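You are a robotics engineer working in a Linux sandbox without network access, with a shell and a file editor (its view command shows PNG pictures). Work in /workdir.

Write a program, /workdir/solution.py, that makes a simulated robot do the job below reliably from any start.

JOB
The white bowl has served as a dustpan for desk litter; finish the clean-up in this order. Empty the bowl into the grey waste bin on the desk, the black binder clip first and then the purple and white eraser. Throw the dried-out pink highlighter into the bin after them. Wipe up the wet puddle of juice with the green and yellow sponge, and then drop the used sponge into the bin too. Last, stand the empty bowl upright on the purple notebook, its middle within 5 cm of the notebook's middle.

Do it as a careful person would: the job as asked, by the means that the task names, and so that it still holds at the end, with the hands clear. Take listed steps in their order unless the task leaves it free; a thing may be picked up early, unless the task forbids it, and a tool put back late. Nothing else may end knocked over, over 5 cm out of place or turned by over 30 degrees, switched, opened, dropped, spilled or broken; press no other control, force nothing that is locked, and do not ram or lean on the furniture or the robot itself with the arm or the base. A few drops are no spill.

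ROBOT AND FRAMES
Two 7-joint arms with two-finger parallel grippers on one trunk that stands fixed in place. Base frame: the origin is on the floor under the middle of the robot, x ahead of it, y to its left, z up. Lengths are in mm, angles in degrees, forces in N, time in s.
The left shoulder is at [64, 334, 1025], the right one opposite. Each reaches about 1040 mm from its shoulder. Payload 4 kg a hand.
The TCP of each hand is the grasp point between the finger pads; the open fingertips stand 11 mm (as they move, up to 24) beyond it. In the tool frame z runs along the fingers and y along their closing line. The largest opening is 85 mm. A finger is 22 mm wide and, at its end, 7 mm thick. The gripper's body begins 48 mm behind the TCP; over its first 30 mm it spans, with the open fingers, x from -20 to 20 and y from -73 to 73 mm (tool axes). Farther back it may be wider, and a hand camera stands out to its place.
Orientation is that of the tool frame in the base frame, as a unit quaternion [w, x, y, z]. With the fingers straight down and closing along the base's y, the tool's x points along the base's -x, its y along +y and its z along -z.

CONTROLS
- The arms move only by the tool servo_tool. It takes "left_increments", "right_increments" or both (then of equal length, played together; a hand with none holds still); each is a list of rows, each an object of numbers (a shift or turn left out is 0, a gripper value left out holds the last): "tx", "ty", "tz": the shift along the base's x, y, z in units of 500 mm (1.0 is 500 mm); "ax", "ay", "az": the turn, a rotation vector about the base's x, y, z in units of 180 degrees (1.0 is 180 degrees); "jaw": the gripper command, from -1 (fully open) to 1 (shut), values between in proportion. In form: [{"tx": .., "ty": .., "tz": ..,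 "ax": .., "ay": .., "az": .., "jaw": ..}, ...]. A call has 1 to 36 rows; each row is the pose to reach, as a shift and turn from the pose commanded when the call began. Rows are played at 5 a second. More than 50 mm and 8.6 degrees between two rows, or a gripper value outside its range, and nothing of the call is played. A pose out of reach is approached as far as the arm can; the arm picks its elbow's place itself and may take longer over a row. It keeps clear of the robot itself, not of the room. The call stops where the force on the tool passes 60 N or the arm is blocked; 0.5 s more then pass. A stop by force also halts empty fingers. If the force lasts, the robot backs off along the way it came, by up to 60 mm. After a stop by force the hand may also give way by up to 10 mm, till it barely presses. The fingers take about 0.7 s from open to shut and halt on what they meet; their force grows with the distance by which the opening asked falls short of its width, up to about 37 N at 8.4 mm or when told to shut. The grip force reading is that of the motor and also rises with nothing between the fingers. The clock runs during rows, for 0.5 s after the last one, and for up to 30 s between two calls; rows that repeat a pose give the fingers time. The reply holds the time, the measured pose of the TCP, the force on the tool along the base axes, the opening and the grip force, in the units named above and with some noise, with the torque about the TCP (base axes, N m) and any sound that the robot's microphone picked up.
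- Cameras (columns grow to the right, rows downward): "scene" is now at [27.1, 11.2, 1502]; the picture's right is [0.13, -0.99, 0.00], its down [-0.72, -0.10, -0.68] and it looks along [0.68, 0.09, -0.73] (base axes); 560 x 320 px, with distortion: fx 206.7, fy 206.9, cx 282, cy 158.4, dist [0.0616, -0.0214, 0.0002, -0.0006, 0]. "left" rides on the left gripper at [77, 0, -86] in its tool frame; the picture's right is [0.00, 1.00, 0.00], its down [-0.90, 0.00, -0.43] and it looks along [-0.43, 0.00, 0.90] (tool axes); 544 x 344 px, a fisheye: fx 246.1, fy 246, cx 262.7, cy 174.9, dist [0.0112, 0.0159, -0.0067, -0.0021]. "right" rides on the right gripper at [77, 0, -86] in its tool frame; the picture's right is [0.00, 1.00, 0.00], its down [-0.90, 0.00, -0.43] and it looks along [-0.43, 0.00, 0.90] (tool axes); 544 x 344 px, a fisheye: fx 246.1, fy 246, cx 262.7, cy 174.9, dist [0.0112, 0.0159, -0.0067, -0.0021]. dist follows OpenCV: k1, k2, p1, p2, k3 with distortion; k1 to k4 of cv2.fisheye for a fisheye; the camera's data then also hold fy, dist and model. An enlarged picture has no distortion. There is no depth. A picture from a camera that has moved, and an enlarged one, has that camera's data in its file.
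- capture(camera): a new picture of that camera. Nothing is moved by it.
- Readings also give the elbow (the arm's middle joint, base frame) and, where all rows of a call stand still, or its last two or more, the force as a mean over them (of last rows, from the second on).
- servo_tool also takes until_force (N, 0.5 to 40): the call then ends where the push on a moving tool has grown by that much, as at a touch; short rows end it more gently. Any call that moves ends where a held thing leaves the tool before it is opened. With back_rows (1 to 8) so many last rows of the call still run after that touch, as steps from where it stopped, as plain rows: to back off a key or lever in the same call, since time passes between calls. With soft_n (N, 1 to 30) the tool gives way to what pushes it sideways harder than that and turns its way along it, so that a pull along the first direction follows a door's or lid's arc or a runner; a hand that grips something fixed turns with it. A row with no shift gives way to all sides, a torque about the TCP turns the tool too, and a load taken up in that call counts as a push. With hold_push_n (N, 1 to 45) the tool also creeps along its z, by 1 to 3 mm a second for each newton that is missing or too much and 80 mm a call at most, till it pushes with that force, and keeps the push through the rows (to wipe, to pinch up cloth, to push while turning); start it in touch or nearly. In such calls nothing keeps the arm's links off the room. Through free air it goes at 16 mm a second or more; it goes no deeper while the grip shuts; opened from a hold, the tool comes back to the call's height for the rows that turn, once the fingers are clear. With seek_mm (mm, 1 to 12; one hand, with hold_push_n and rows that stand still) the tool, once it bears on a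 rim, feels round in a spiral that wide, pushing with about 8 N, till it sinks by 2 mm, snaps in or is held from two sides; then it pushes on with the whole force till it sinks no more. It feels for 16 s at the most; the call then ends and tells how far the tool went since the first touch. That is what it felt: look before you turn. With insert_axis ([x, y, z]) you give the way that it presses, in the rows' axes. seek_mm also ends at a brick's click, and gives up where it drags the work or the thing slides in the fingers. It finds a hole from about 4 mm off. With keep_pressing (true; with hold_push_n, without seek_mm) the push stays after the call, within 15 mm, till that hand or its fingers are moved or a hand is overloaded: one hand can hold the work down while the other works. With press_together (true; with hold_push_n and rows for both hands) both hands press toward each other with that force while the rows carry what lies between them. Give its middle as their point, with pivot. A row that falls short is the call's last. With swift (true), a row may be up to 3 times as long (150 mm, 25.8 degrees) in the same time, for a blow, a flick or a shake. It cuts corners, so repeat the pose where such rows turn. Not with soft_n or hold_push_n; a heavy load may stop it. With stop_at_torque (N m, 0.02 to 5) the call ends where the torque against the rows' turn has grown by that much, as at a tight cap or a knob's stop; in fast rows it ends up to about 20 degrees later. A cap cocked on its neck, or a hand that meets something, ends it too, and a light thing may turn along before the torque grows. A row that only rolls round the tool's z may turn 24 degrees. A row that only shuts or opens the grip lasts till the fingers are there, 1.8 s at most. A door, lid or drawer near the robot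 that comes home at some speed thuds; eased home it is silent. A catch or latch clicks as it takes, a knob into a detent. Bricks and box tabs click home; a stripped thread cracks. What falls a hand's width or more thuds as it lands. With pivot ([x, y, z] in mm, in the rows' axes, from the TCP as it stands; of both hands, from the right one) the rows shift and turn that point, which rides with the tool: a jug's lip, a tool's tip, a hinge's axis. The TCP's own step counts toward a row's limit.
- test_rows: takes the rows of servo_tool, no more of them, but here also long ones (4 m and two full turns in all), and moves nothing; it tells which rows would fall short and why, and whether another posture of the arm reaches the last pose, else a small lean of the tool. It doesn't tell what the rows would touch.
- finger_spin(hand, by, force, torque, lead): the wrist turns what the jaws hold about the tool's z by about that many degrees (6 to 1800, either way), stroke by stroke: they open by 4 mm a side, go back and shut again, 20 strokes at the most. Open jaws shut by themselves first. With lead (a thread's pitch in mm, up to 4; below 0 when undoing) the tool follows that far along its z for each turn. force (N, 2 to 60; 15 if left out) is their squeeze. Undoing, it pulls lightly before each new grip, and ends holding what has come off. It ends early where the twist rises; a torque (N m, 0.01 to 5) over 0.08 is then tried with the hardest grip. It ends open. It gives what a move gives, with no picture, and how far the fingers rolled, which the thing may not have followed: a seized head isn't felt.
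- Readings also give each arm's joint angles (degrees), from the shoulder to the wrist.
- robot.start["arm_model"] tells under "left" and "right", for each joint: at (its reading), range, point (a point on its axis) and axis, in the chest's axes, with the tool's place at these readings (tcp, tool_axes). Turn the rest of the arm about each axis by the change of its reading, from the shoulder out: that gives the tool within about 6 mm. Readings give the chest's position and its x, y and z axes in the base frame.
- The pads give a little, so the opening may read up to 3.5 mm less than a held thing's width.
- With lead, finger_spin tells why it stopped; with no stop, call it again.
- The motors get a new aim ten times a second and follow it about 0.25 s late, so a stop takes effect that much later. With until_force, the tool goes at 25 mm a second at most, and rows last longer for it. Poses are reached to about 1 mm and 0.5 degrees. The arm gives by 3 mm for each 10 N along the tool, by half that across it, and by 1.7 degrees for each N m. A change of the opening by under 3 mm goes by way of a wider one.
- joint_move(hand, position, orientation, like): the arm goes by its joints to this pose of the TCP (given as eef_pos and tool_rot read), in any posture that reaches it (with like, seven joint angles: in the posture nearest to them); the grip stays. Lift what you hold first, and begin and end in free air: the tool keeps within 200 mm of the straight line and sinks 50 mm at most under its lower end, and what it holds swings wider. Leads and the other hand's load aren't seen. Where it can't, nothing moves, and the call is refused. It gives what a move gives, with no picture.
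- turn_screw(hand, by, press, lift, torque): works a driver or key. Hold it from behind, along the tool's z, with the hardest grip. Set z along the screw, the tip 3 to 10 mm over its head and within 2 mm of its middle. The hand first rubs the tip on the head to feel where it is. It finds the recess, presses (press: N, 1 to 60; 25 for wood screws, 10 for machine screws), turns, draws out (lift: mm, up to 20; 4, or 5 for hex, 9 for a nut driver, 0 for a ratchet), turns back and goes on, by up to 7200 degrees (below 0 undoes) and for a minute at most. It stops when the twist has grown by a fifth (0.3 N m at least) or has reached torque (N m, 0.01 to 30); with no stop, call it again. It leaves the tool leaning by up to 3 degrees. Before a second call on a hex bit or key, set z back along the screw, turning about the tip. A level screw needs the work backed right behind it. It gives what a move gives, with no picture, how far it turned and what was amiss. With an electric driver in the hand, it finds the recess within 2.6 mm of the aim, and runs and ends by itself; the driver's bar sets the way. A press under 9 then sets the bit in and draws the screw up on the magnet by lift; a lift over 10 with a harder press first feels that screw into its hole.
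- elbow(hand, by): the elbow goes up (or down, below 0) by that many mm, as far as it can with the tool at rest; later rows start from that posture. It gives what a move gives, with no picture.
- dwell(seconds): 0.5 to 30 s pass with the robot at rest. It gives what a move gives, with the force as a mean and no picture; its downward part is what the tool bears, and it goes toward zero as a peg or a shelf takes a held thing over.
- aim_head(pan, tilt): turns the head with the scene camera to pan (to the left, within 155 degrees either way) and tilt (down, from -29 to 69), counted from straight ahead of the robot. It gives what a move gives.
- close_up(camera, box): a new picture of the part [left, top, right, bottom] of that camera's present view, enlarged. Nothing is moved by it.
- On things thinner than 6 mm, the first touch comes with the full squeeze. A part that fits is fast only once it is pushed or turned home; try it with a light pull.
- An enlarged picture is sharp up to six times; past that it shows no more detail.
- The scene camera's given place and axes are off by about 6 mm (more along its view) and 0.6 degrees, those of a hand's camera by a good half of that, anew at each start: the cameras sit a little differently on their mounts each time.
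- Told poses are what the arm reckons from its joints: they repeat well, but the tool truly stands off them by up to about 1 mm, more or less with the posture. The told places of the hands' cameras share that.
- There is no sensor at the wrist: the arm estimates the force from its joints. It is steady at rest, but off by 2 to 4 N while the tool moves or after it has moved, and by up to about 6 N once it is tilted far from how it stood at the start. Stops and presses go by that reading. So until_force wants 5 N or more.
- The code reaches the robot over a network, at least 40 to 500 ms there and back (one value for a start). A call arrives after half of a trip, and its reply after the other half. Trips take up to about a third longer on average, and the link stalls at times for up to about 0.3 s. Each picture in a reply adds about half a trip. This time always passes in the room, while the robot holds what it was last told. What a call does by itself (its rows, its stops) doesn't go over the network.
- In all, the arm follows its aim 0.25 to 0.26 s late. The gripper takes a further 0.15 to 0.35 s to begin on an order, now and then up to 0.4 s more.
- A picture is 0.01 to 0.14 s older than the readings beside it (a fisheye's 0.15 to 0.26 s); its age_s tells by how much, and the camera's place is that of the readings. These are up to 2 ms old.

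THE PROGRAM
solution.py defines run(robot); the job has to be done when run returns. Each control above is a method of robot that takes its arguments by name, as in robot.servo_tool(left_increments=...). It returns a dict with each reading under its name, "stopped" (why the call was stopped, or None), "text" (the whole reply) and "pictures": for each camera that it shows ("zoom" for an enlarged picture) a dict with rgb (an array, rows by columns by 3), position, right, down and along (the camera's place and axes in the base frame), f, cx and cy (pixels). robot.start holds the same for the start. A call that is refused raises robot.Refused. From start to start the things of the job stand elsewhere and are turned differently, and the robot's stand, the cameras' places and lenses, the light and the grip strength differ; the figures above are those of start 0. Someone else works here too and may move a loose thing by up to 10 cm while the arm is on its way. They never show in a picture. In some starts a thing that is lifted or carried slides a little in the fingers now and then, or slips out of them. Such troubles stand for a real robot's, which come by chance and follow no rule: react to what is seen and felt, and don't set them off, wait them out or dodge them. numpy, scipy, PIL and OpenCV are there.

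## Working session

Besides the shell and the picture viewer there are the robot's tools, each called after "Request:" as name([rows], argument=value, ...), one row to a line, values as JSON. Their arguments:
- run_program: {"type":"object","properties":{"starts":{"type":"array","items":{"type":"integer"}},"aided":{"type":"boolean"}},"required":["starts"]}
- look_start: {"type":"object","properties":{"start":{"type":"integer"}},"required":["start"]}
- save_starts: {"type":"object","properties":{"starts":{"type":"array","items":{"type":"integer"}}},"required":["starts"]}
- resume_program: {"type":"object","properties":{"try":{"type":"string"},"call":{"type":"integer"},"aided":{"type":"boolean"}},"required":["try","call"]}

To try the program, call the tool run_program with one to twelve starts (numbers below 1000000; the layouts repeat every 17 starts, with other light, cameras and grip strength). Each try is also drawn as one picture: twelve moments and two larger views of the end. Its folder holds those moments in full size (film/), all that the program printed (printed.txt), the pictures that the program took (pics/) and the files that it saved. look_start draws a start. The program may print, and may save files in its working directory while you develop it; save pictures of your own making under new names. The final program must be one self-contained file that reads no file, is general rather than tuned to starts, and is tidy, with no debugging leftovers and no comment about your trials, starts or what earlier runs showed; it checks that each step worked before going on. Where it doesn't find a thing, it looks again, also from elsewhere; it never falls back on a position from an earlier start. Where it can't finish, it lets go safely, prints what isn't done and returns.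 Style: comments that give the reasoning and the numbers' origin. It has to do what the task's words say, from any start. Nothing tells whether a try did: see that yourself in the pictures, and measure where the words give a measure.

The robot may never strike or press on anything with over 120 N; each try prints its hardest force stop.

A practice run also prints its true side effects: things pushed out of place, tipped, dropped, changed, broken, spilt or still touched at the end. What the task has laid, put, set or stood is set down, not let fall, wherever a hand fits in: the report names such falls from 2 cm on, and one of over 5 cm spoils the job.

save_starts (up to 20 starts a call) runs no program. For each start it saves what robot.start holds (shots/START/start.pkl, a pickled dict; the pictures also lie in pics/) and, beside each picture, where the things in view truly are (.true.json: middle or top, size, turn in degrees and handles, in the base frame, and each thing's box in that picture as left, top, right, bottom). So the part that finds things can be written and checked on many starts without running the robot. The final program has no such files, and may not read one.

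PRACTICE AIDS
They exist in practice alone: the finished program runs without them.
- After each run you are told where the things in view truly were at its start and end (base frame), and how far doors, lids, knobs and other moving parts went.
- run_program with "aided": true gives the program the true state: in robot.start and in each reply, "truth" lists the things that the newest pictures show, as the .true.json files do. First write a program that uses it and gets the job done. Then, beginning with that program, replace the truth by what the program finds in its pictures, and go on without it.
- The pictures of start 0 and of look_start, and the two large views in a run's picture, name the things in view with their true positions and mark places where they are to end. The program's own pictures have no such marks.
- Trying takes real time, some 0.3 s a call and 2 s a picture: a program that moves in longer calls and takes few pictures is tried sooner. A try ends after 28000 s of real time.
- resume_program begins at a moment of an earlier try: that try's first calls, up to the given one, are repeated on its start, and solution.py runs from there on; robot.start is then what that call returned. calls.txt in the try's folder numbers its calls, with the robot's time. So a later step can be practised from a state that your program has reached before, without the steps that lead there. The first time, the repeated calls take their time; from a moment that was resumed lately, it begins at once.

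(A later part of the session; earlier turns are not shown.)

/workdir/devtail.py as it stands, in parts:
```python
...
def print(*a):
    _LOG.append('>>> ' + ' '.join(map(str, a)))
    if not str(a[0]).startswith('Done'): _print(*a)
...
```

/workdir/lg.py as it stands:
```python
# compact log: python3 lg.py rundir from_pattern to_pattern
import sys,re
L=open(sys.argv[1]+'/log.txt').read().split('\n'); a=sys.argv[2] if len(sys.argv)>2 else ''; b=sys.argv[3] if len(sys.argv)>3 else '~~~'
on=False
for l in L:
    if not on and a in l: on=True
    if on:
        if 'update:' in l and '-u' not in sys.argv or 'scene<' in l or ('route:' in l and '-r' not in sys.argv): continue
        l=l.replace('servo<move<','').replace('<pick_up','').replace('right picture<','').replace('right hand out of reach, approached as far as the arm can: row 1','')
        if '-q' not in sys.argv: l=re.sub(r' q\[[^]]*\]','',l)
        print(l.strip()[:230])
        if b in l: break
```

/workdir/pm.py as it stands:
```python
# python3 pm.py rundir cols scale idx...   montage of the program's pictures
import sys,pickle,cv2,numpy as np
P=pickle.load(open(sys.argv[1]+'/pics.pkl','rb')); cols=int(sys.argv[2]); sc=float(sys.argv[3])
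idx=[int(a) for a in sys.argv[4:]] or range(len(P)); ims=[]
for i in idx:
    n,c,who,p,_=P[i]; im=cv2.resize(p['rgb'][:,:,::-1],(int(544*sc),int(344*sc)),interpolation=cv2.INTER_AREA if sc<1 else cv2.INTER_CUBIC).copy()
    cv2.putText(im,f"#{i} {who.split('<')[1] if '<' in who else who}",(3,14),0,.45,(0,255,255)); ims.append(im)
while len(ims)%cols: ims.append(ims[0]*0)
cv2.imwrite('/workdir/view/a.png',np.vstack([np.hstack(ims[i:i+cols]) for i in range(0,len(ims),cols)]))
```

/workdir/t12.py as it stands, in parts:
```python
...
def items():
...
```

View /workdir/runs/018_start303/film.png

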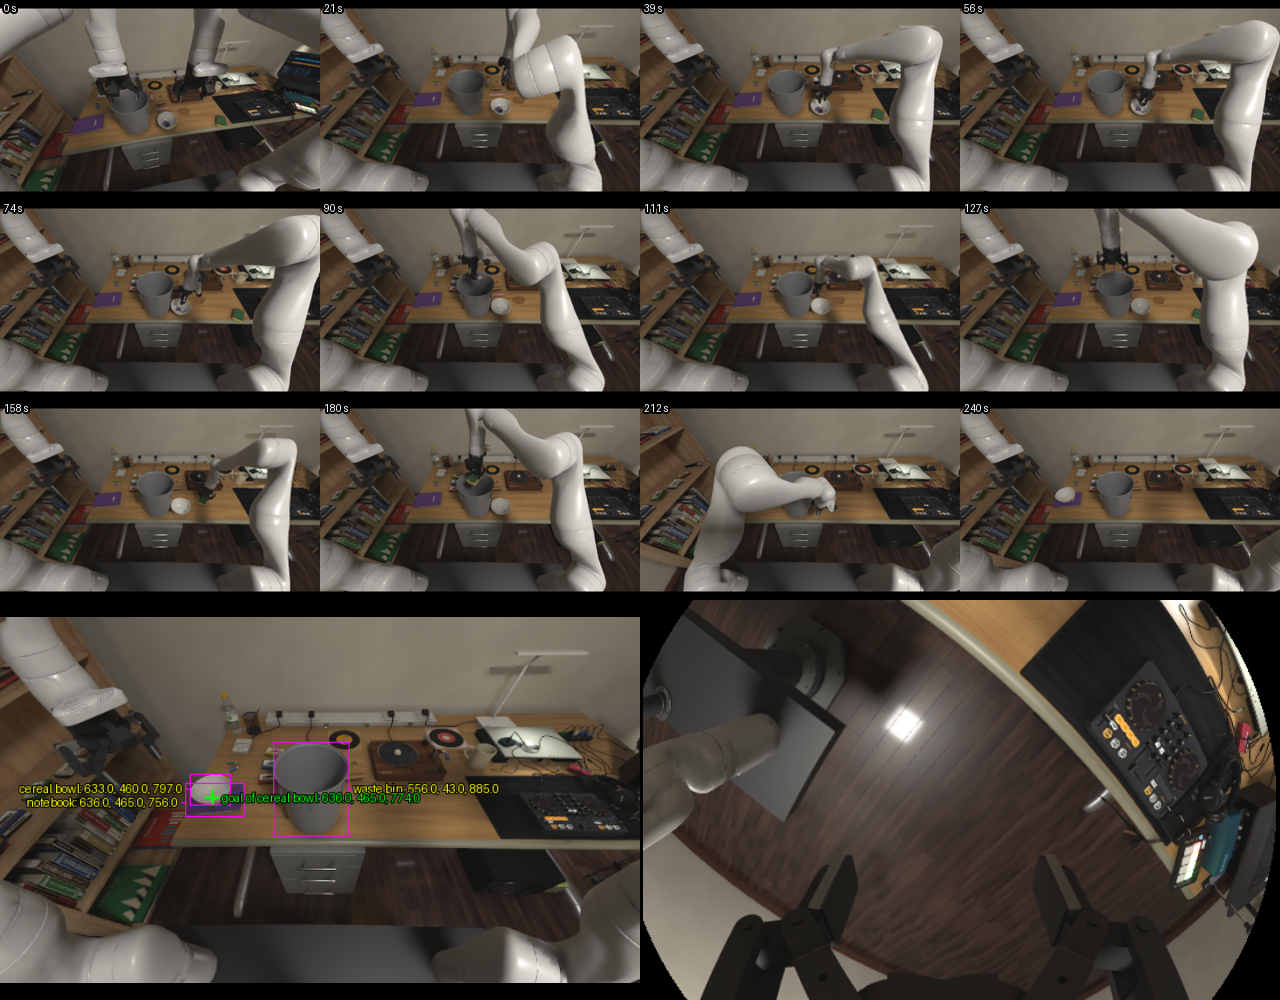

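```bash
cd /workdir && python3 lg.py runs/018_start303 'shed (' 'Done: put the binder' -u -r -q | cut -c1-260; echo; python3 lg.py runs/017_start305 'pic#5' 'shed (' -u -r -q | cut -c1-260; python3 pm.py runs/018_start303 3 1 10 11 12 13 14 15
```

```text
shed (-20, -60, 12) 1.8
23 t53 r shed n20  pos[506 -146 874] w32.4 f42 F[0.1 -1.4 1.8] q[-6.2 50 -29 76 -1.5 74 -2.4] e[377 -371 1299]
24 t55 r shed n5  pos[502 -148 890] w32.4 f43 F[2.0 -2.0 2.5] q[5.7 38 -22 87 9.6 63 -15.7] e[314 -311 1360]
25 pic#10 shed
update: bin [575 101] bowl [526 -139]
locate: eraser [531 -130] a77 37x24
update: bin [575 101] bowl [526 -139]
route: [502 -148 1135 -167 6.5 -2.6] [570 98 1135 -167 -16.0 -10.2] [570 98 1080 -167 -12.1 -7.0] gaps [59 228 26 124]
27 t61 r go<throw_away n16  pos[570 99 1080] w32.4 f42 F[-0.7 -1.6 1.3] q[35 43 -19.6 40 17.7 85 -34] e[298 -172 1334]
update: bin [575 101] bowl [526 -139]
29 pic#13 throw_away
update: bin [575 101] bowl [526 -139]
30 t64 r grip<throw_away n3  pos[570 99 1080] w85.1 f0 F[0.2 -2.5 -0.4] q[35 43 -19.4 39 18.0 85 -34] e[299 -169 1332] heard: thud
route: [533 77 1159 -167 -12.1 -7.0] gaps [329 261 59 269]
31 t66 r go<look_at<look_into_bin<landed_in_bin n4  pos[533 77 1159] w85.1 f0 F[0.3 -0.8 -0.4] q[36 38 -19.6 35 16.5 95 -33] e[272 -185 1358]
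32 pic#14 look_at<look_into_bin<landed_in_bin<throw_away
update: bin [558 45] bowl [526 -139]
in_bin: binder clip True
>>> Done: put the binder clip into the bin

13 pic#5 survey
update: bin [541 149] bowl [553 -146]
update: bin [541 149] bowl [553 -142]
locate: binder clip [556 -126] a96
locate: highlighter [642 -29] a176 117x22
locate: sponge None
locate: sponge [558 -554] a34 95x66
route: [498 125 1158 -144 -12.1 -7.0] gaps [250 267 71 258]
15 t28 r go<look_at<look_into_bin<survey n20  pos[501 112 1154] w85.1 f0 F[0.0 0.9 0.8] q[54 38 22 35 -11.6 96 -11.4] e[218 -122 1355]
16 t30 r go<look_at<look_into_bin<survey n3  pos[498 124 1159] w85.1 f0 F[-0.6 0.5 0.2] q[54 39 21 32 -11.0 97 -5.8] e[220 -118 1351]
17 pic#7 look_at<look_into_bin<survey
update: bin [535 152] bowl [554 -143]
survey: err [1.6 1.9 2.6 -0.2 0.1 0.0] scene [-0.4 0.2 -1.3 0.2 0.1 -0.6] book [526 422] a79 213x151 wet 6012
>>> Done: find the bin and the bowl
best_grasp: [555 -128 789 -84 -3.5 -6.1] gaps [2.7 inf 84 66]
route: [418 65 1159 -144 -12.2 -7.1] [549 -139 889 -84 -3.5 -6.1] gaps [55 140 39 86]
18 t34 r go<approach n14  pos[549 -139 889] w40.9 f0 F[1.4 0.6 0.2] q[24 34 8.4 90 -12.3 51 86] e[279 -240 1372]
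update: bin [544 101] bowl [537 -137]
20 pic#9 approach
update: bin [544 101] bowl [554 -144]
locate: binder clip [557 -128] a96
best_grasp: [556 -131 788 -84 -3.5 -6.1] gaps [2.1 inf 35 64]
21 t40 r pick_up n14 {'until_force': 8.0} pos[556 -130 788] w40.9 f0 F[0.9 0.6 1.4] q[22 44 5.3 94 -13.8 38 88] e[333 -223 1326]
22 t42 r grip n3  pos[556 -130 788] w32.5 f41 F[0.8 0.9 1.5] q[23 44 5.8 93 -13.4 38 87] e[332 -220 1326]
locate: eraser [567 -154] a6 40x27
shed (20, 0, 0) 0.3
```

View /workdir/view/a.png

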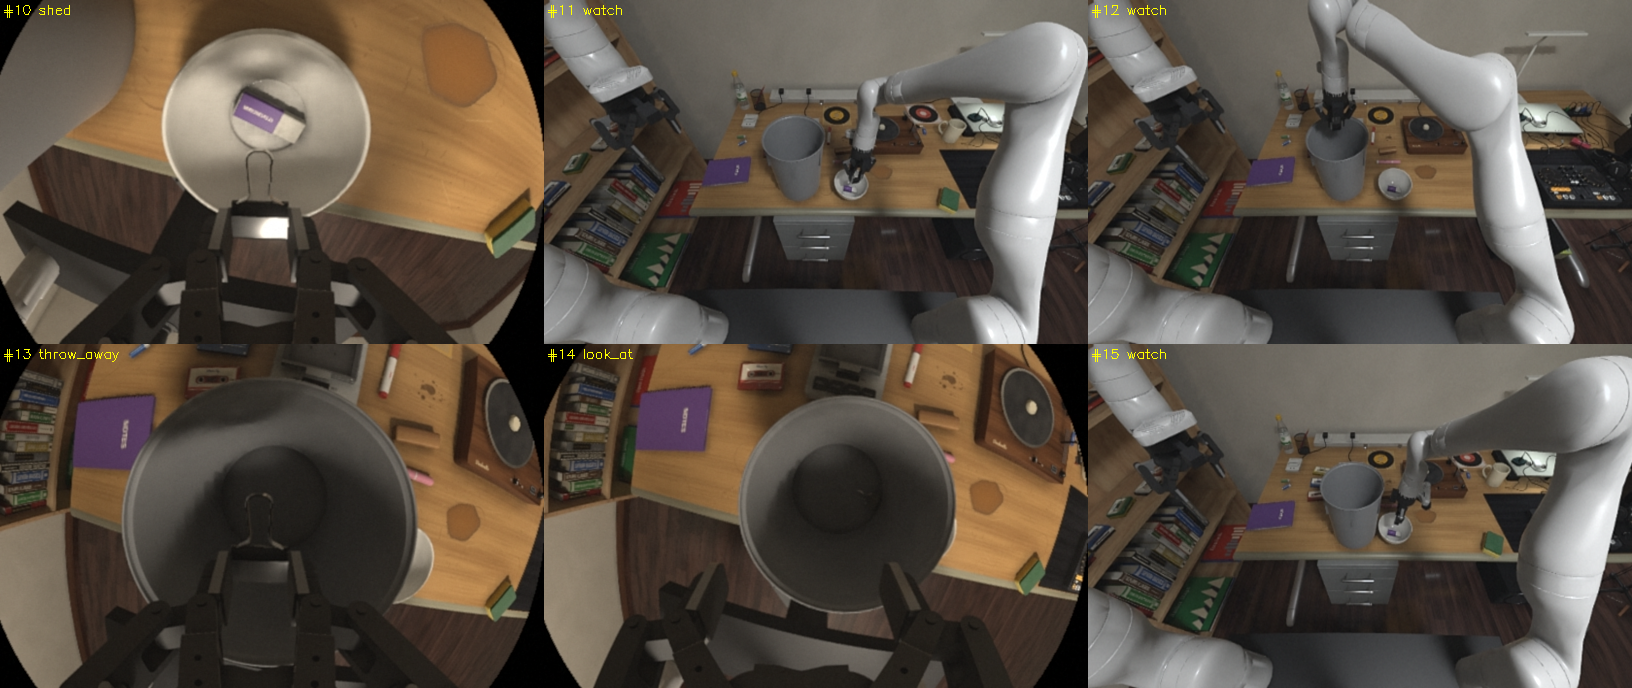

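```bash
cd /workdir && sed -n 26,34p runs/018_start303/calls.txt | cut -c1-200; cat > solution.py <<'E'
def show(tag, r):
    print(tag, r.get('clock'), [(t['name'], t.get('middle'), t.get('turn')) for t in r.get('truth', []) if t['name'] in ('waste bin', 'binder clip')])
def run(robot):
    show('start', robot.start)
    for k in range(3):
        show('scene', robot.capture(camera='scene'))
        show('right', robot.capture(camera='right'))
        robot.dwell(seconds=0.5)
E
```

```text
26 56.2 s capture
27 60.7 s servo_tool
28 61.1 s capture
29 61.8 s capture
30 64.1 s servo_tool
31 65.8 s servo_tool
32 66.2 s capture
33 72.1 s servo_tool
34 73.8 s servo_tool
```

Request:
resume_program(try="018_start303", call=30, aided=true)

```text
start 303: the program ran to its end; ended at 72 s after 9 calls; force stops 0; side effects: bin was pushed out of place; sponge was laid on the spill, not wiped over it; picture: runs/019_start303/film.png
truly, at the start (base frame, mm): binder clip middle [523.0, -136.0, 766.0], turned -55.0 degrees; waste bin middle [575.0, 100.0, 885.0], turned -90.0 degrees; eraser middle [536.0, -133.0, 770.0], turned -56.0 degrees; highlighter middle [690.0, -130.0, 758.0], turned -90.0 degrees; sponge middle [478.0, -567.0, 766.0]; cereal bowl middle [526.0, -140.0, 784.0], turned -145.0 degrees; notebook middle [636.0, 465.0, 756.0], turned -173.0 degrees
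truly, at the end (base frame, mm): binder clip middle [555.0, -18.0, 762.0], turned -10.0 degrees; waste bin middle [556.0, 43.0, 885.0], turned -90.0 degrees; eraser middle [527.0, -142.0, 764.0], turned -103.0 degrees; highlighter middle [690.0, -130.0, 758.0], turned -90.0 degrees; sponge middle [478.0, -567.0, 766.0]; cereal bowl middle [526.0, -140.0, 784.0], turned -145.0 degrees; notebook middle [636.0, 465.0, 756.0], turned -173.0 degrees; tape play key middle [755.0, 96.0, 793.0], slid to -0.0 (shut 0.0, open 2.0); tape record key middle [755.0, 128.0, 793.0], slid to -0.0 (shut 0.0, open 2.0); tape rewind key middle [755.0, 64.0, 793.0], slid to -0.0 (shut 0.0, open 2.0); tape stop key middle [755.0, 32.0, 793.0], slid to -0.0 (shut 0.0, open 2.0); tape recorder lid middle [837.0, 80.0, 807.0], turned to -0.0 degrees (shut 0.0, open 100.0); cassette middle [760.0, 260.0, 756.0], turned -82.0 degrees; tape recorder middle [860.0, 80.0, 778.0], turned -90.0 degrees; velvet record brush middle [760.0, -130.0, 763.0], turned -80.0 degrees
truly, parts that move: tape stop key slides from 0 (shut) to 2 (open) mm: -0 at the start, -0 to -0 on the way, -0 at the end; tape recorder lid turns from 0 (shut) to 100 (open) degrees: -0 at the start, -0 to -0 on the way, -0 at the end; platter turns from 0 (shut) to 360 (open) degrees: -0 at the start, -0 to -0 on the way, -0 at the end; record player start key slides from 0 (shut) to 2 (open) mm: -0 at the start, -0 to -0 on the way, -0 at the end; top desk drawers desk drawer slides from 0 (shut) to 385 (open) mm: 0 at the start, 0 to 0 on the way, 0 at the end; tape play key slides from 0 (shut) to 2 (open) mm: -0 at the start, -0 to -0 on the way, -0 at the end; tape record key slides from 0 (shut) to 2 (open) mm: -0 at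 the start, -0 to -0 on the way, -0 at the end; tape rewind key slides from 0 (shut) to 2 (open) mm: -0 at the start, -0 to -0 on the way, -0 at the end
start 64.1 [('binder clip', None, None), ('waste bin', None, None)]
scene None [('binder clip', None, None), ('waste bin', None, None)]
right None [('binder clip', None, None), ('waste bin', None, None)]
scene None [('binder clip', None, None), ('waste bin', None, None)]
right None [('binder clip', None, None), ('waste bin', None, None)]
scene None [('binder clip', None, None), ('waste bin', None, None)]
right None [('binder clip', None, None), ('waste bin', None, None)]
```

```bash
cd /workdir && cat > solution.py <<'E'
def show(tag, r):
    print(tag, r.get('clock'), [[v for k, v in t.items() if k != 'name' and 'box' not in k and 'size' not in k] for t in r.get('truth', []) if t['name'] in ('waste bin', 'binder clip')])
def run(robot):
    show('start', robot.start)
    robot.dwell(seconds=4)
    show('after dwell', robot.capture(camera='right'))
    r = robot.servo_tool(right_increments=[{'jaw': -1}])
    show('opened', r)
    for k in range(3):
        show('right', robot.capture(camera='right'))
E
```

```text
(no output)
```

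Request:
resume_program(try="018_start303", call=29, aided=true)

```text
start 303: the program ran to its end; ended at 71 s after 6 calls; force stops 0; side effects: bin was pushed out of place; sponge was laid on the spill, not wiped over it; picture: runs/020_start303/film.png
truly, at the start (base frame, mm): binder clip middle [523.0, -136.0, 766.0], turned -55.0 degrees; waste bin middle [575.0, 100.0, 885.0], turned -90.0 degrees; eraser middle [536.0, -133.0, 770.0], turned -56.0 degrees; highlighter middle [690.0, -130.0, 758.0], turned -90.0 degrees; sponge middle [478.0, -567.0, 766.0]; cereal bowl middle [526.0, -140.0, 784.0], turned -145.0 degrees; notebook middle [636.0, 465.0, 756.0], turned -173.0 degrees
truly, at the end (base frame, mm): binder clip middle [577.0, 12.0, 762.0], turned -14.0 degrees; waste bin middle [555.0, 43.0, 885.0], turned -90.0 degrees; eraser middle [527.0, -142.0, 764.0], turned -103.0 degrees; highlighter middle [690.0, -130.0, 758.0], turned -90.0 degrees; sponge middle [478.0, -567.0, 766.0]; cereal bowl middle [526.0, -140.0, 784.0], turned -145.0 degrees; notebook middle [636.0, 465.0, 756.0], turned -173.0 degrees; tape play key middle [755.0, 96.0, 793.0], slid to -0.0 (shut 0.0, open 2.0); tape record key middle [755.0, 128.0, 793.0], slid to -0.0 (shut 0.0, open 2.0); tape rewind key middle [755.0, 64.0, 793.0], slid to -0.0 (shut 0.0, open 2.0); tape stop key middle [755.0, 32.0, 793.0], slid to -0.0 (shut 0.0, open 2.0); tape recorder lid middle [837.0, 80.0, 807.0], turned to -0.0 degrees (shut 0.0, open 100.0); cassette middle [760.0, 260.0, 756.0], turned -82.0 degrees; tape recorder middle [860.0, 80.0, 778.0], turned -90.0 degrees; velvet record brush middle [760.0, -130.0, 763.0], turned -80.0 degrees
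truly, parts that move: tape stop key slides from 0 (shut) to 2 (open) mm: -0 at the start, -0 to -0 on the way, -0 at the end; tape recorder lid turns from 0 (shut) to 100 (open) degrees: -0 at the start, -0 to -0 on the way, -0 at the end; platter turns from 0 (shut) to 360 (open) degrees: -0 at the start, -0 to -0 on the way, -0 at the end; record player start key slides from 0 (shut) to 2 (open) mm: -0 at the start, -0 to -0 on the way, -0 at the end; top desk drawers desk drawer slides from 0 (shut) to 385 (open) mm: 0 at the start, 0 to 0 on the way, 0 at the end; tape play key slides from 0 (shut) to 2 (open) mm: -0 at the start, -0 to -0 on the way, -0 at the end; tape record key slides from 0 (shut) to 2 (open) mm: -0 at the start, -0 to -0 on the way, -0 at the end; tape rewind key slides from 0 (shut) to 2 (open) mm: -0 at the start, -0 to -0 on the way, -0 at the end
start 61.8 [[[590.0, 104.0, 1062.0], -77.0, 19, [1046.0, 1079.0]], [[575.0, 100.0, 885.0], -90.0, 0, [750.0, 1020.0]]]
after dwell None [[[590.0, 104.0, 1062.0], -77.0, 19, [1046.0, 1079.0]], [[575.0, 100.0, 885.0], -90.0, 0, [750.0, 1020.0]]]
opened 69.1 [[[577.0, 12.0, 762.0], -14.0, 0, [754.0, 771.0]], [[555.0, 43.0, 885.0], -90.0, 0, [750.0, 1020.0]]]
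right None [[[577.0, 12.0, 762.0], -14.0, 0, [754.0, 771.0]], [[555.0, 43.0, 885.0], -90.0, 0, [750.0, 1020.0]]]
right None [[[577.0, 12.0, 762.0], -14.0, 0, [754.0, 771.0]], [[555.0, 43.0, 885.0], -90.0, 0, [750.0, 1020.0]]]
right None [[[577.0, 12.0, 762.0], -14.0, 0, [754.0, 771.0]], [[555.0, 43.0, 885.0], -90.0, 0, [750.0, 1020.0]]]
```

```bash
cd /workdir && cat > solution.py <<'E'
def show(tag, r):
    print(tag, r.get('clock'), [[v for k, v in t.items() if k != 'name' and 'box' not in k and 'size' not in k][:2] for t in r.get('truth', []) if t['name'] in ('waste bin', 'binder clip')])
def run(robot):
    r = robot.servo_tool(right_increments=[{'ty': 0.06, 'tz': 0.04}] * 3)
    show('moved', robot.capture(camera='right'))
    r = robot.servo_tool(right_increments=[{'tx': -0.06, 'tz': -0.02}] * 3)
    show('moved', robot.capture(camera='right'))
    r = robot.servo_tool(right_increments=[{'jaw': -1}])
    show('opened', r)
    show('right', robot.capture(camera='right'))
E
```

```text
(no output)
```

Request:
resume_program(try="018_start303", call=29, aided=true)

```text
start 303: the program ran to its end; ended at 69 s after 6 calls; force stops 0; side effects: sponge was laid on the spill, not wiped over it; picture: runs/021_start303/film.png
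truly, at the start (base frame, mm): binder clip middle [523.0, -136.0, 766.0], turned -55.0 degrees; waste bin middle [575.0, 100.0, 885.0], turned -90.0 degrees; eraser middle [536.0, -133.0, 770.0], turned -56.0 degrees; highlighter middle [690.0, -130.0, 758.0], turned -90.0 degrees; sponge middle [478.0, -567.0, 766.0]; cereal bowl middle [526.0, -140.0, 784.0], turned -145.0 degrees; notebook middle [636.0, 465.0, 756.0], turned -173.0 degrees
truly, at the end (base frame, mm): binder clip middle [580.0, 152.0, 762.0], turned -105.0 degrees; waste bin middle [575.0, 100.0, 885.0], turned -90.0 degrees; eraser middle [527.0, -142.0, 764.0], turned -103.0 degrees; highlighter middle [690.0, -130.0, 758.0], turned -90.0 degrees; sponge middle [478.0, -567.0, 766.0]; cereal bowl middle [526.0, -140.0, 784.0], turned -145.0 degrees; notebook middle [636.0, 465.0, 756.0], turned -173.0 degrees; tape recorder lid middle [837.0, 80.0, 807.0], turned to -0.0 degrees (shut 0.0, open 100.0); cassette middle [760.0, 260.0, 756.0], turned -82.0 degrees
truly, parts that move: tape recorder lid turns from 0 (shut) to 100 (open) degrees: -0 at the start, -0 to -0 on the way, -0 at the end; tape record key slides from 0 (shut) to 2 (open) mm: -0 at the start, -0 to -0 on the way, -0 at the end
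moved None [[[590.0, 134.0, 1082.0], -77.0], [[575.0, 100.0, 885.0], -90.0]]
moved None [[[560.0, 134.0, 1073.0], -77.0], [[575.0, 100.0, 885.0], -90.0]]
opened 68.1 [[[580.0, 152.0, 762.0], -105.0], [[575.0, 100.0, 885.0], -90.0]]
right None [[[580.0, 152.0, 762.0], -105.0], [[575.0, 100.0, 885.0], -90.0]]
```

```bash
cd /workdir && cat > solution.py <<'E'
def show(tag, r):
    print(tag, r.get('clock'), [[v for k, v in t.items() if k != 'name' and 'box' not in k and 'size' not in k][:2] for t in r.get('truth', []) if t['name'] in ('waste bin', 'binder clip')])
def run(robot):
    r = robot.servo_tool(right_increments=[{'tz': -0.012}] * 3)
    r = robot.servo_tool(right_increments=[{'jaw': -1}])
    show('opened', r)
E
```

```text
(no output)
```

Request:
resume_program(try="018_start303", call=29, aided=true)

```text
start 303: the program ran to its end; ended at 65 s after 2 calls; force stops 0; side effects: bin was pushed out of place; sponge was laid on the spill, not wiped over it; picture: runs/022_start303/film.png
truly, at the start (base frame, mm): binder clip middle [523.0, -136.0, 766.0], turned -55.0 degrees; waste bin middle [575.0, 100.0, 885.0], turned -90.0 degrees; eraser middle [536.0, -133.0, 770.0], turned -56.0 degrees; highlighter middle [690.0, -130.0, 758.0], turned -90.0 degrees; sponge middle [478.0, -567.0, 766.0]; cereal bowl middle [526.0, -140.0, 784.0], turned -145.0 degrees; notebook middle [636.0, 465.0, 756.0], turned -173.0 degrees
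truly, at the end (base frame, mm): binder clip middle [568.0, 25.0, 762.0], turned -37.0 degrees; waste bin middle [556.0, 43.0, 885.0], turned -90.0 degrees; eraser middle [527.0, -142.0, 764.0], turned -103.0 degrees; highlighter middle [690.0, -130.0, 758.0], turned -90.0 degrees; sponge middle [478.0, -567.0, 766.0]; cereal bowl middle [526.0, -140.0, 784.0], turned -145.0 degrees; notebook middle [636.0, 465.0, 756.0], turned -173.0 degrees; tape play key middle [755.0, 96.0, 793.0], slid to -0.0 (shut 0.0, open 2.0); tape record key middle [755.0, 128.0, 793.0], slid to -0.0 (shut 0.0, open 2.0); tape rewind key middle [755.0, 64.0, 793.0], slid to -0.0 (shut 0.0, open 2.0); tape stop key middle [755.0, 32.0, 793.0], slid to -0.0 (shut 0.0, open 2.0); tape recorder lid middle [837.0, 80.0, 807.0], turned to -0.0 degrees (shut 0.0, open 100.0); cassette middle [760.0, 260.0, 756.0], turned -82.0 degrees; tape recorder middle [860.0, 80.0, 778.0], turned -90.0 degrees; velvet record brush middle [760.0, -130.0, 763.0], turned -80.0 degrees
truly, parts that move: tape recorder lid turns from 0 (shut) to 100 (open) degrees: -0 at the start, -0 to -0 on the way, -0 at the end; tape play key slides from 0 (shut) to 2 (open) mm: -0 at the start, -0 to -0 on the way, -0 at the end; tape record key slides from 0 (shut) to 2 (open) mm: -0 at the start, -0 to -0 on the way, -0 at the end; tape rewind key slides from 0 (shut) to 2 (open) mm: -0 at the start, -0 to -0 on the way, -0 at the end; tape stop key slides from 0 (shut) to 2 (open) mm: -0 at the start, -0 to -0 on the way, -0 at the end
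opened 65.1 [[[568.0, 25.0, 762.0], -37.0], [[556.0, 43.0, 885.0], -90.0]]
```

```bash
cd /workdir && python3 lg.py runs/018_start314 'Done: put the eraser' 'Done: throw the high' | cut -c1-220
```

```text
>>> Done: put the eraser into the bin
best_grasp: [621 -192 778 -253 0.0 0.0] gaps [4.0 25 119 46]
45 t83 r go<approach n19  pos[621 -192 878] w32.3 f0 F[-1.3 -1.7 2.2] e[340 -222 1320]
47 pic#22 approach
locate: highlighter [623 -188] a106 117x19
best_grasp: [623 -188 778 -254 0.0 0.0] gaps [4.0 25 117 46]
48 t89 r pick_up n13 {'until_force': 8.0} pos[624 -188 778] w32.3 f0 F[-1.3 -0.8 2.8] e[374 -209 1278]
49 t91 r grip n3  pos[624 -188 778] w0.0 f35 F[-1.5 0.9 -1.3] e[374 -212 1278]
>>> Trying again: the highlighter is not in the hand
50 t93 r recover n7  pos[624 -189 878] w32.0 f0 F[-0.4 0.6 1.7] e[340 -222 1320]
51 t95 r go<look_at<views n8  pos[615 -141 1078] w85.1 f0 F[-3.7 -1.4 1.6] e[328 -165 1304]
52 pic#23 look_at<views<first<search
locate: highlighter [670 -131] a110 116x20
best_grasp: [670 -131 778 -250 0.0 0.0] gaps [4.0 63 91 46]
53 t98 r go<approach n8  pos[670 -131 878] w32.0 f0 F[-0.8 -1.7 2.3] e[373 -195 1272]
55 pic#25 approach
locate: highlighter [669 -128] a110 117x18
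best_grasp: [669 -128 778 -250 0.0 0.0] gaps [4.0 65 88 46]
56 t103 r pick_up n13 {'until_force': 8.0} pos[670 -128 796] w32.0 f0 F[-0.7 1.4 2.2] e[391 -186 1241] stopped in row 11 (right hand): the force on the tool changed by as much as was asked; the commanded pose now lies on
>>> Trying again: the fingers met something above the highlighter
57 t105 r recover n8  pos[669 -128 897] w32.0 f0 F[-3.1 -2.4 1.6] e[371 -197 1275]
58 t108 r go<look_at<views n12  pos[622 -134 1078] w85.1 f0 F[0.3 -0.3 -1.1] e[253 -246 1389]
59 pic#26 look_at<views<first<search
locate: highlighter [670 -130] a110 115x19
best_grasp: [678 -153 778 -250 0.0 0.0] gaps [4.0 68 107 46]
60 t112 r go<approach n12  pos[678 -154 878] w32.3 f0 F[0.0 0.4 -0.5] e[379 -208 1271]
62 pic#28 approach
locate: highlighter [669 -128] a110 117x18
best_grasp: [677 -151 778 -250 0.0 0.0] gaps [4.0 68 105 46]
63 t118 r pick_up n13 {'until_force': 8.0} pos[678 -150 799] w32.0 f0 F[-1.4 1.3 0.7] e[396 -198 1241] stopped in row 10 (right hand): the force on the tool changed by as much as was asked; the commanded pose now lies on
>>> Trying again: the fingers met something above the highlighter
64 t120 r recover n8  pos[678 -150 898] w32.3 f0 F[-0.5 -1.6 1.8] e[375 -208 1275]
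65 t123 r go<look_at<views n12  pos[631 -157 1078] w84.8 f0 F[-0.4 0.2 1.3] e[258 -255 1388]
66 pic#29 look_at<views<first<search
locate: highlighter [670 -130] a110 116x20
best_grasp: [662 -108 778 -250 0.0 0.0] gaps [4.0 65 69 51]
67 t127 r go<approach n12  pos[662 -107 878] w32.0 f0 F[-1.9 0.7 0.8] e[369 -183 1270]
69 pic#31 approach
locate: highlighter [669 -129] a110 116x18
best_grasp: [661 -106 778 -250 0.0 0.0] gaps [4.0 65 69 49]
70 t133 r pick_up n13 {'until_force': 8.0} pos[660 -107 779] w32.0 f0 F[-1.4 0.5 2.3] e[389 -172 1233]
71 t134 r grip n3  pos[660 -107 779] w16.0 f44 F[-1.8 -0.2 3.1] e[389 -172 1233]
72 t136 r pick_up n6  pos[662 -106 878] w0.0 f34 F[-2.8 0.2 2.7] e[368 -183 1270] stopped in row 6 (right hand): the held thing left the tool; the commanded pose is now the measured one
>>> Trying again: the highlighter is not in the hand
73 t139 r go<look_at<views n12  pos[614 -112 1078] w85.1 f0 F[-1.3 0.6 -1.0] e[251 -238 1388]
74 pic#32 look_at<views<first<search
locate: highlighter [664 -116] a114 116x20
best_grasp: [664 -116 778 -246 0.0 0.0] gaps [4.0 63 77 52]
75 t143 r go<approach n11  pos[664 -116 878] w32.0 f0 F[-2.8 0.5 0.1] e[371 -190 1272]
77 pic#34 approach
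locate: highlighter [664 -115] a114 117x18
best_grasp: [664 -115 778 -246 0.0 0.0] gaps [4.0 63 76 52]
78 t149 r pick_up n13 {'until_force': 8.0} pos[664 -115 778] w32.0 f0 F[-0.9 0.5 3.0] e[393 -179 1233]
79 t151 r grip n3  pos[664 -115 778] w15.7 f43 F[-0.3 0.1 2.7] e[393 -179 1233]
80 t153 r pick_up n6  pos[664 -114 878] w15.7 f44 F[-1.2 -0.6 1.7] e[369 -189 1273]
82 t156 r go<throw_away n15  pos[480 90 1080] w15.7 f44 F[0.0 -0.9 1.3] e[251 -116 1333]
84 pic#37 throw_away
85 t159 r grip<throw_away n3  pos[480 90 1080] w84.8 f0 F[-1.0 -0.7 0.1] e[250 -116 1333] heard: thud
86 t162 r go<look_at<look_into_bin<landed_in_bin n12  pos[432 90 1158] w84.8 f0 F[-1.1 -1.1 1.0] e[175 -158 1391]
87 pic#38 look_at<look_into_bin<landed_in_bin<throw_away
in_bin: highlighter True
>>> Done: throw the highlighter into the bin
```

```bash
cd /workdir && cat > solution.py <<'E'
def show(tag, r):
    print(tag, r.get('clock'), [[v for k, v in t.items() if k != 'name' and 'box' not in k and 'size' not in k][:2] for t in r.get('truth', []) if t['name'] in ('waste bin', 'binder clip')])
def run(robot):
    r = robot.servo_tool(right_increments=[{'tz': -0.04 * k} for k in (1, 2, 3, 4, 5, 6, 7, 7, 7)])
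    show('low', robot.capture(camera='right'))
    r = robot.servo_tool(right_increments=[{'jaw': -1}])
    show('opened', r); print(r['right_eef_pos'], 'thud' in r['text'])
E
```

```text
(no output)
```

Request:
resume_program(try="018_start303", call=29, aided=true)

```text
start 303: the program ran to its end; ended at 67 s after 3 calls; force stops 0; side effects: sponge was laid on the spill, not wiped over it; picture: runs/023_start303/film.png
truly, at the start (base frame, mm): binder clip middle [523.0, -136.0, 766.0], turned -55.0 degrees; waste bin middle [575.0, 100.0, 885.0], turned -90.0 degrees; eraser middle [536.0, -133.0, 770.0], turned -56.0 degrees; highlighter middle [690.0, -130.0, 758.0], turned -90.0 degrees; sponge middle [478.0, -567.0, 766.0]; cereal bowl middle [526.0, -140.0, 784.0], turned -145.0 degrees; notebook middle [636.0, 465.0, 756.0], turned -173.0 degrees
truly, at the end (base frame, mm): binder clip middle [611.0, 108.0, 762.0], turned -79.0 degrees; waste bin middle [575.0, 100.0, 885.0], turned -90.0 degrees; eraser middle [527.0, -142.0, 764.0], turned -103.0 degrees; highlighter middle [690.0, -130.0, 758.0], turned -90.0 degrees; cereal bowl middle [526.0, -140.0, 784.0], turned -145.0 degrees; notebook middle [636.0, 465.0, 756.0], turned -173.0 degrees; tape recorder lid middle [837.0, 80.0, 807.0], turned to -0.0 degrees (shut 0.0, open 100.0); cassette middle [760.0, 260.0, 756.0], turned -82.0 degrees; tape recorder middle [860.0, 80.0, 778.0], turned -90.0 degrees; velvet record brush middle [760.0, -130.0, 763.0], turned -80.0 degrees; cassette middle [855.0, 260.0, 756.0], turned -91.0 degrees; marker pen middle [880.0, -55.0, 759.0], turned -5.0 degrees; top desk drawers desk drawer middle [631.0, 30.0, 504.0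], slid to 0.0 (shut 0.0, open 385.0)
truly, parts that move: tape recorder lid turns from 0 (shut) to 100 (open) degrees: -0 at the start, -0 to -0 on the way, -0 at the end; top desk drawers desk drawer slides from 0 (shut) to 385 (open) mm: 0 at the start, 0 to 0 on the way, 0 at the end
low None [[[590.0, 104.0, 922.0], -77.0], [[575.0, 100.0, 885.0], -90.0]]
opened 67.1 [[[611.0, 108.0, 762.0], -79.0], [[575.0, 100.0, 885.0], -90.0]]
[570.7, 98.4, 939.8] True
```

```bash
cd /workdir && cat > solution.py <<'E'
def show(tag, r):
    print(tag, r.get('clock'), [[v for k, v in t.items() if k != 'name' and 'box' not in k and 'size' not in k][:1] for t in r.get('truth', []) if t['name'] in ('waste bin', 'binder clip')])
def run(robot):
    r = robot.servo_tool(right_increments=[{'tz': -0.04 * k} for k in (1, 2, 3, 4, 5, 6, 7, 7, 7)])
    r = robot.servo_tool(right_increments=[{'jaw': -1}])
    show('opened', r)
    for k in range(5):
        r = robot.servo_tool(right_increments=[{'tz': 0.04}, {'tz': 0.08}, {'tz': 0.08}])
        show('z %.0f' % r['right_eef_pos'][2], r)
E
```

```text
(no output)
```

Request:
resume_program(try="018_start303", call=29, aided=true)

```text
start 303: the program ran to its end; ended at 74 s after 7 calls; force stops 0; side effects: sponge was laid on the spill, not wiped over it; picture: runs/024_start303/film.png
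truly, at the start (base frame, mm): binder clip middle [523.0, -136.0, 766.0], turned -55.0 degrees; waste bin middle [575.0, 100.0, 885.0], turned -90.0 degrees; eraser middle [536.0, -133.0, 770.0], turned -56.0 degrees; highlighter middle [690.0, -130.0, 758.0], turned -90.0 degrees; sponge middle [478.0, -567.0, 766.0]; cereal bowl middle [526.0, -140.0, 784.0], turned -145.0 degrees; notebook middle [636.0, 465.0, 756.0], turned -173.0 degrees
truly, at the end (base frame, mm): binder clip middle [618.0, 106.0, 762.0], turned -84.0 degrees; waste bin middle [575.0, 100.0, 885.0], turned -90.0 degrees; eraser middle [527.0, -142.0, 764.0], turned -103.0 degrees; highlighter middle [690.0, -130.0, 758.0], turned -90.0 degrees; sponge middle [478.0, -567.0, 766.0]; cereal bowl middle [526.0, -140.0, 784.0], turned -145.0 degrees; notebook middle [636.0, 465.0, 756.0], turned -173.0 degrees; tape play key middle [755.0, 96.0, 793.0], slid to -0.0 (shut 0.0, open 2.0); tape record key middle [755.0, 128.0, 793.0], slid to -0.0 (shut 0.0, open 2.0); tape rewind key middle [755.0, 64.0, 793.0], slid to -0.0 (shut 0.0, open 2.0); tape stop key middle [755.0, 32.0, 793.0], slid to -0.0 (shut 0.0, open 2.0); tape recorder lid middle [837.0, 80.0, 807.0], turned to -0.0 degrees (shut 0.0, open 100.0)
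truly, parts that move: tape recorder lid turns from 0 (shut) to 100 (open) degrees: -0 at the start, -0 to -0 on the way, -0 at the end; top desk drawers desk drawer slides from 0 (shut) to 385 (open) mm: 0 at the start, 0 to 0 on the way, 0 at the end; tape play key slides from 0 (shut) to 2 (open) mm: -0 at the start, -0 to -0 on the way, -0 at the end; tape record key slides from 0 (shut) to 2 (open) mm: -0 at the start, -0 to -0 on the way, -0 at the end; tape rewind key slides from 0 (shut) to 2 (open) mm: -0 at the start, -0 to -0 on the way, -0 at the end; tape stop key slides from 0 (shut) to 2 (open) mm: -0 at the start, -0 to -0 on the way, -0 at the end
opened 66.5 [[[618.0, 106.0, 762.0]], [[575.0, 100.0, 885.0]]]
z 980 68.0 [[[618.0, 106.0, 762.0]], [[575.0, 100.0, 885.0]]]
z 1020 69.6 [[[618.0, 106.0, 762.0]], [[575.0, 100.0, 885.0]]]
z 1060 71.1 [[[618.0, 106.0, 762.0]], [[575.0, 100.0, 885.0]]]
z 1100 72.5 [[[618.0, 106.0, 762.0]], [[575.0, 100.0, 885.0]]]
z 1140 74.0 [[[618.0, 106.0, 762.0]], [[575.0, 100.0, 885.0]]]
```

```bash
cd /workdir && cat > solution.py <<'E'
def show(tag, r):
    print(tag, r.get('clock'), [[v for k, v in t.items() if k != 'name' and 'box' not in k and 'size' not in k][:1] for t in r.get('truth', []) if t['name'] in ('waste bin', 'binder clip')])
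def run(robot):
    r = robot.servo_tool(right_increments=[{'tx': -0.05, 'ty': 0.03, 'tz': -0.02}] * 3)
    r = robot.servo_tool(right_increments=[{'jaw': -1}])
    show('opened %s' % r['right_eef_pos'], r)
E
```

```text
(no output)
```

Request:
resume_program(try="018_start303", call=29, aided=true)

```text
start 303: the program ran to its end; ended at 65 s after 2 calls; force stops 0; side effects: sponge was laid on the spill, not wiped over it; picture: runs/025_start303/film.png
truly, at the start (base frame, mm): binder clip middle [523.0, -136.0, 766.0], turned -55.0 degrees; waste bin middle [575.0, 100.0, 885.0], turned -90.0 degrees; eraser middle [536.0, -133.0, 770.0], turned -56.0 degrees; highlighter middle [690.0, -130.0, 758.0], turned -90.0 degrees; sponge middle [478.0, -567.0, 766.0]; cereal bowl middle [526.0, -140.0, 784.0], turned -145.0 degrees; notebook middle [636.0, 465.0, 756.0], turned -173.0 degrees
truly, at the end (base frame, mm): binder clip middle [569.0, 125.0, 762.0], turned -84.0 degrees; waste bin middle [575.0, 100.0, 885.0], turned -90.0 degrees; eraser middle [527.0, -142.0, 764.0], turned -103.0 degrees; highlighter middle [690.0, -130.0, 758.0], turned -90.0 degrees; sponge middle [478.0, -567.0, 766.0]; cereal bowl middle [526.0, -140.0, 784.0], turned -145.0 degrees; notebook middle [636.0, 465.0, 756.0], turned -173.0 degrees; tape recorder lid middle [837.0, 80.0, 807.0], turned to -0.0 degrees (shut 0.0, open 100.0); cassette middle [760.0, 260.0, 756.0], turned -82.0 degrees; tape recorder middle [860.0, 80.0, 778.0], turned -90.0 degrees; velvet record brush middle [760.0, -130.0, 763.0], turned -80.0 degrees
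truly, parts that move: tape recorder lid turns from 0 (shut) to 100 (open) degrees: -0 at the start, -0 to -0 on the way, -0 at the end
opened [545.4, 113.8, 1069.9] 65.3 [[[569.0, 125.0, 762.0]], [[575.0, 100.0, 885.0]]]
```

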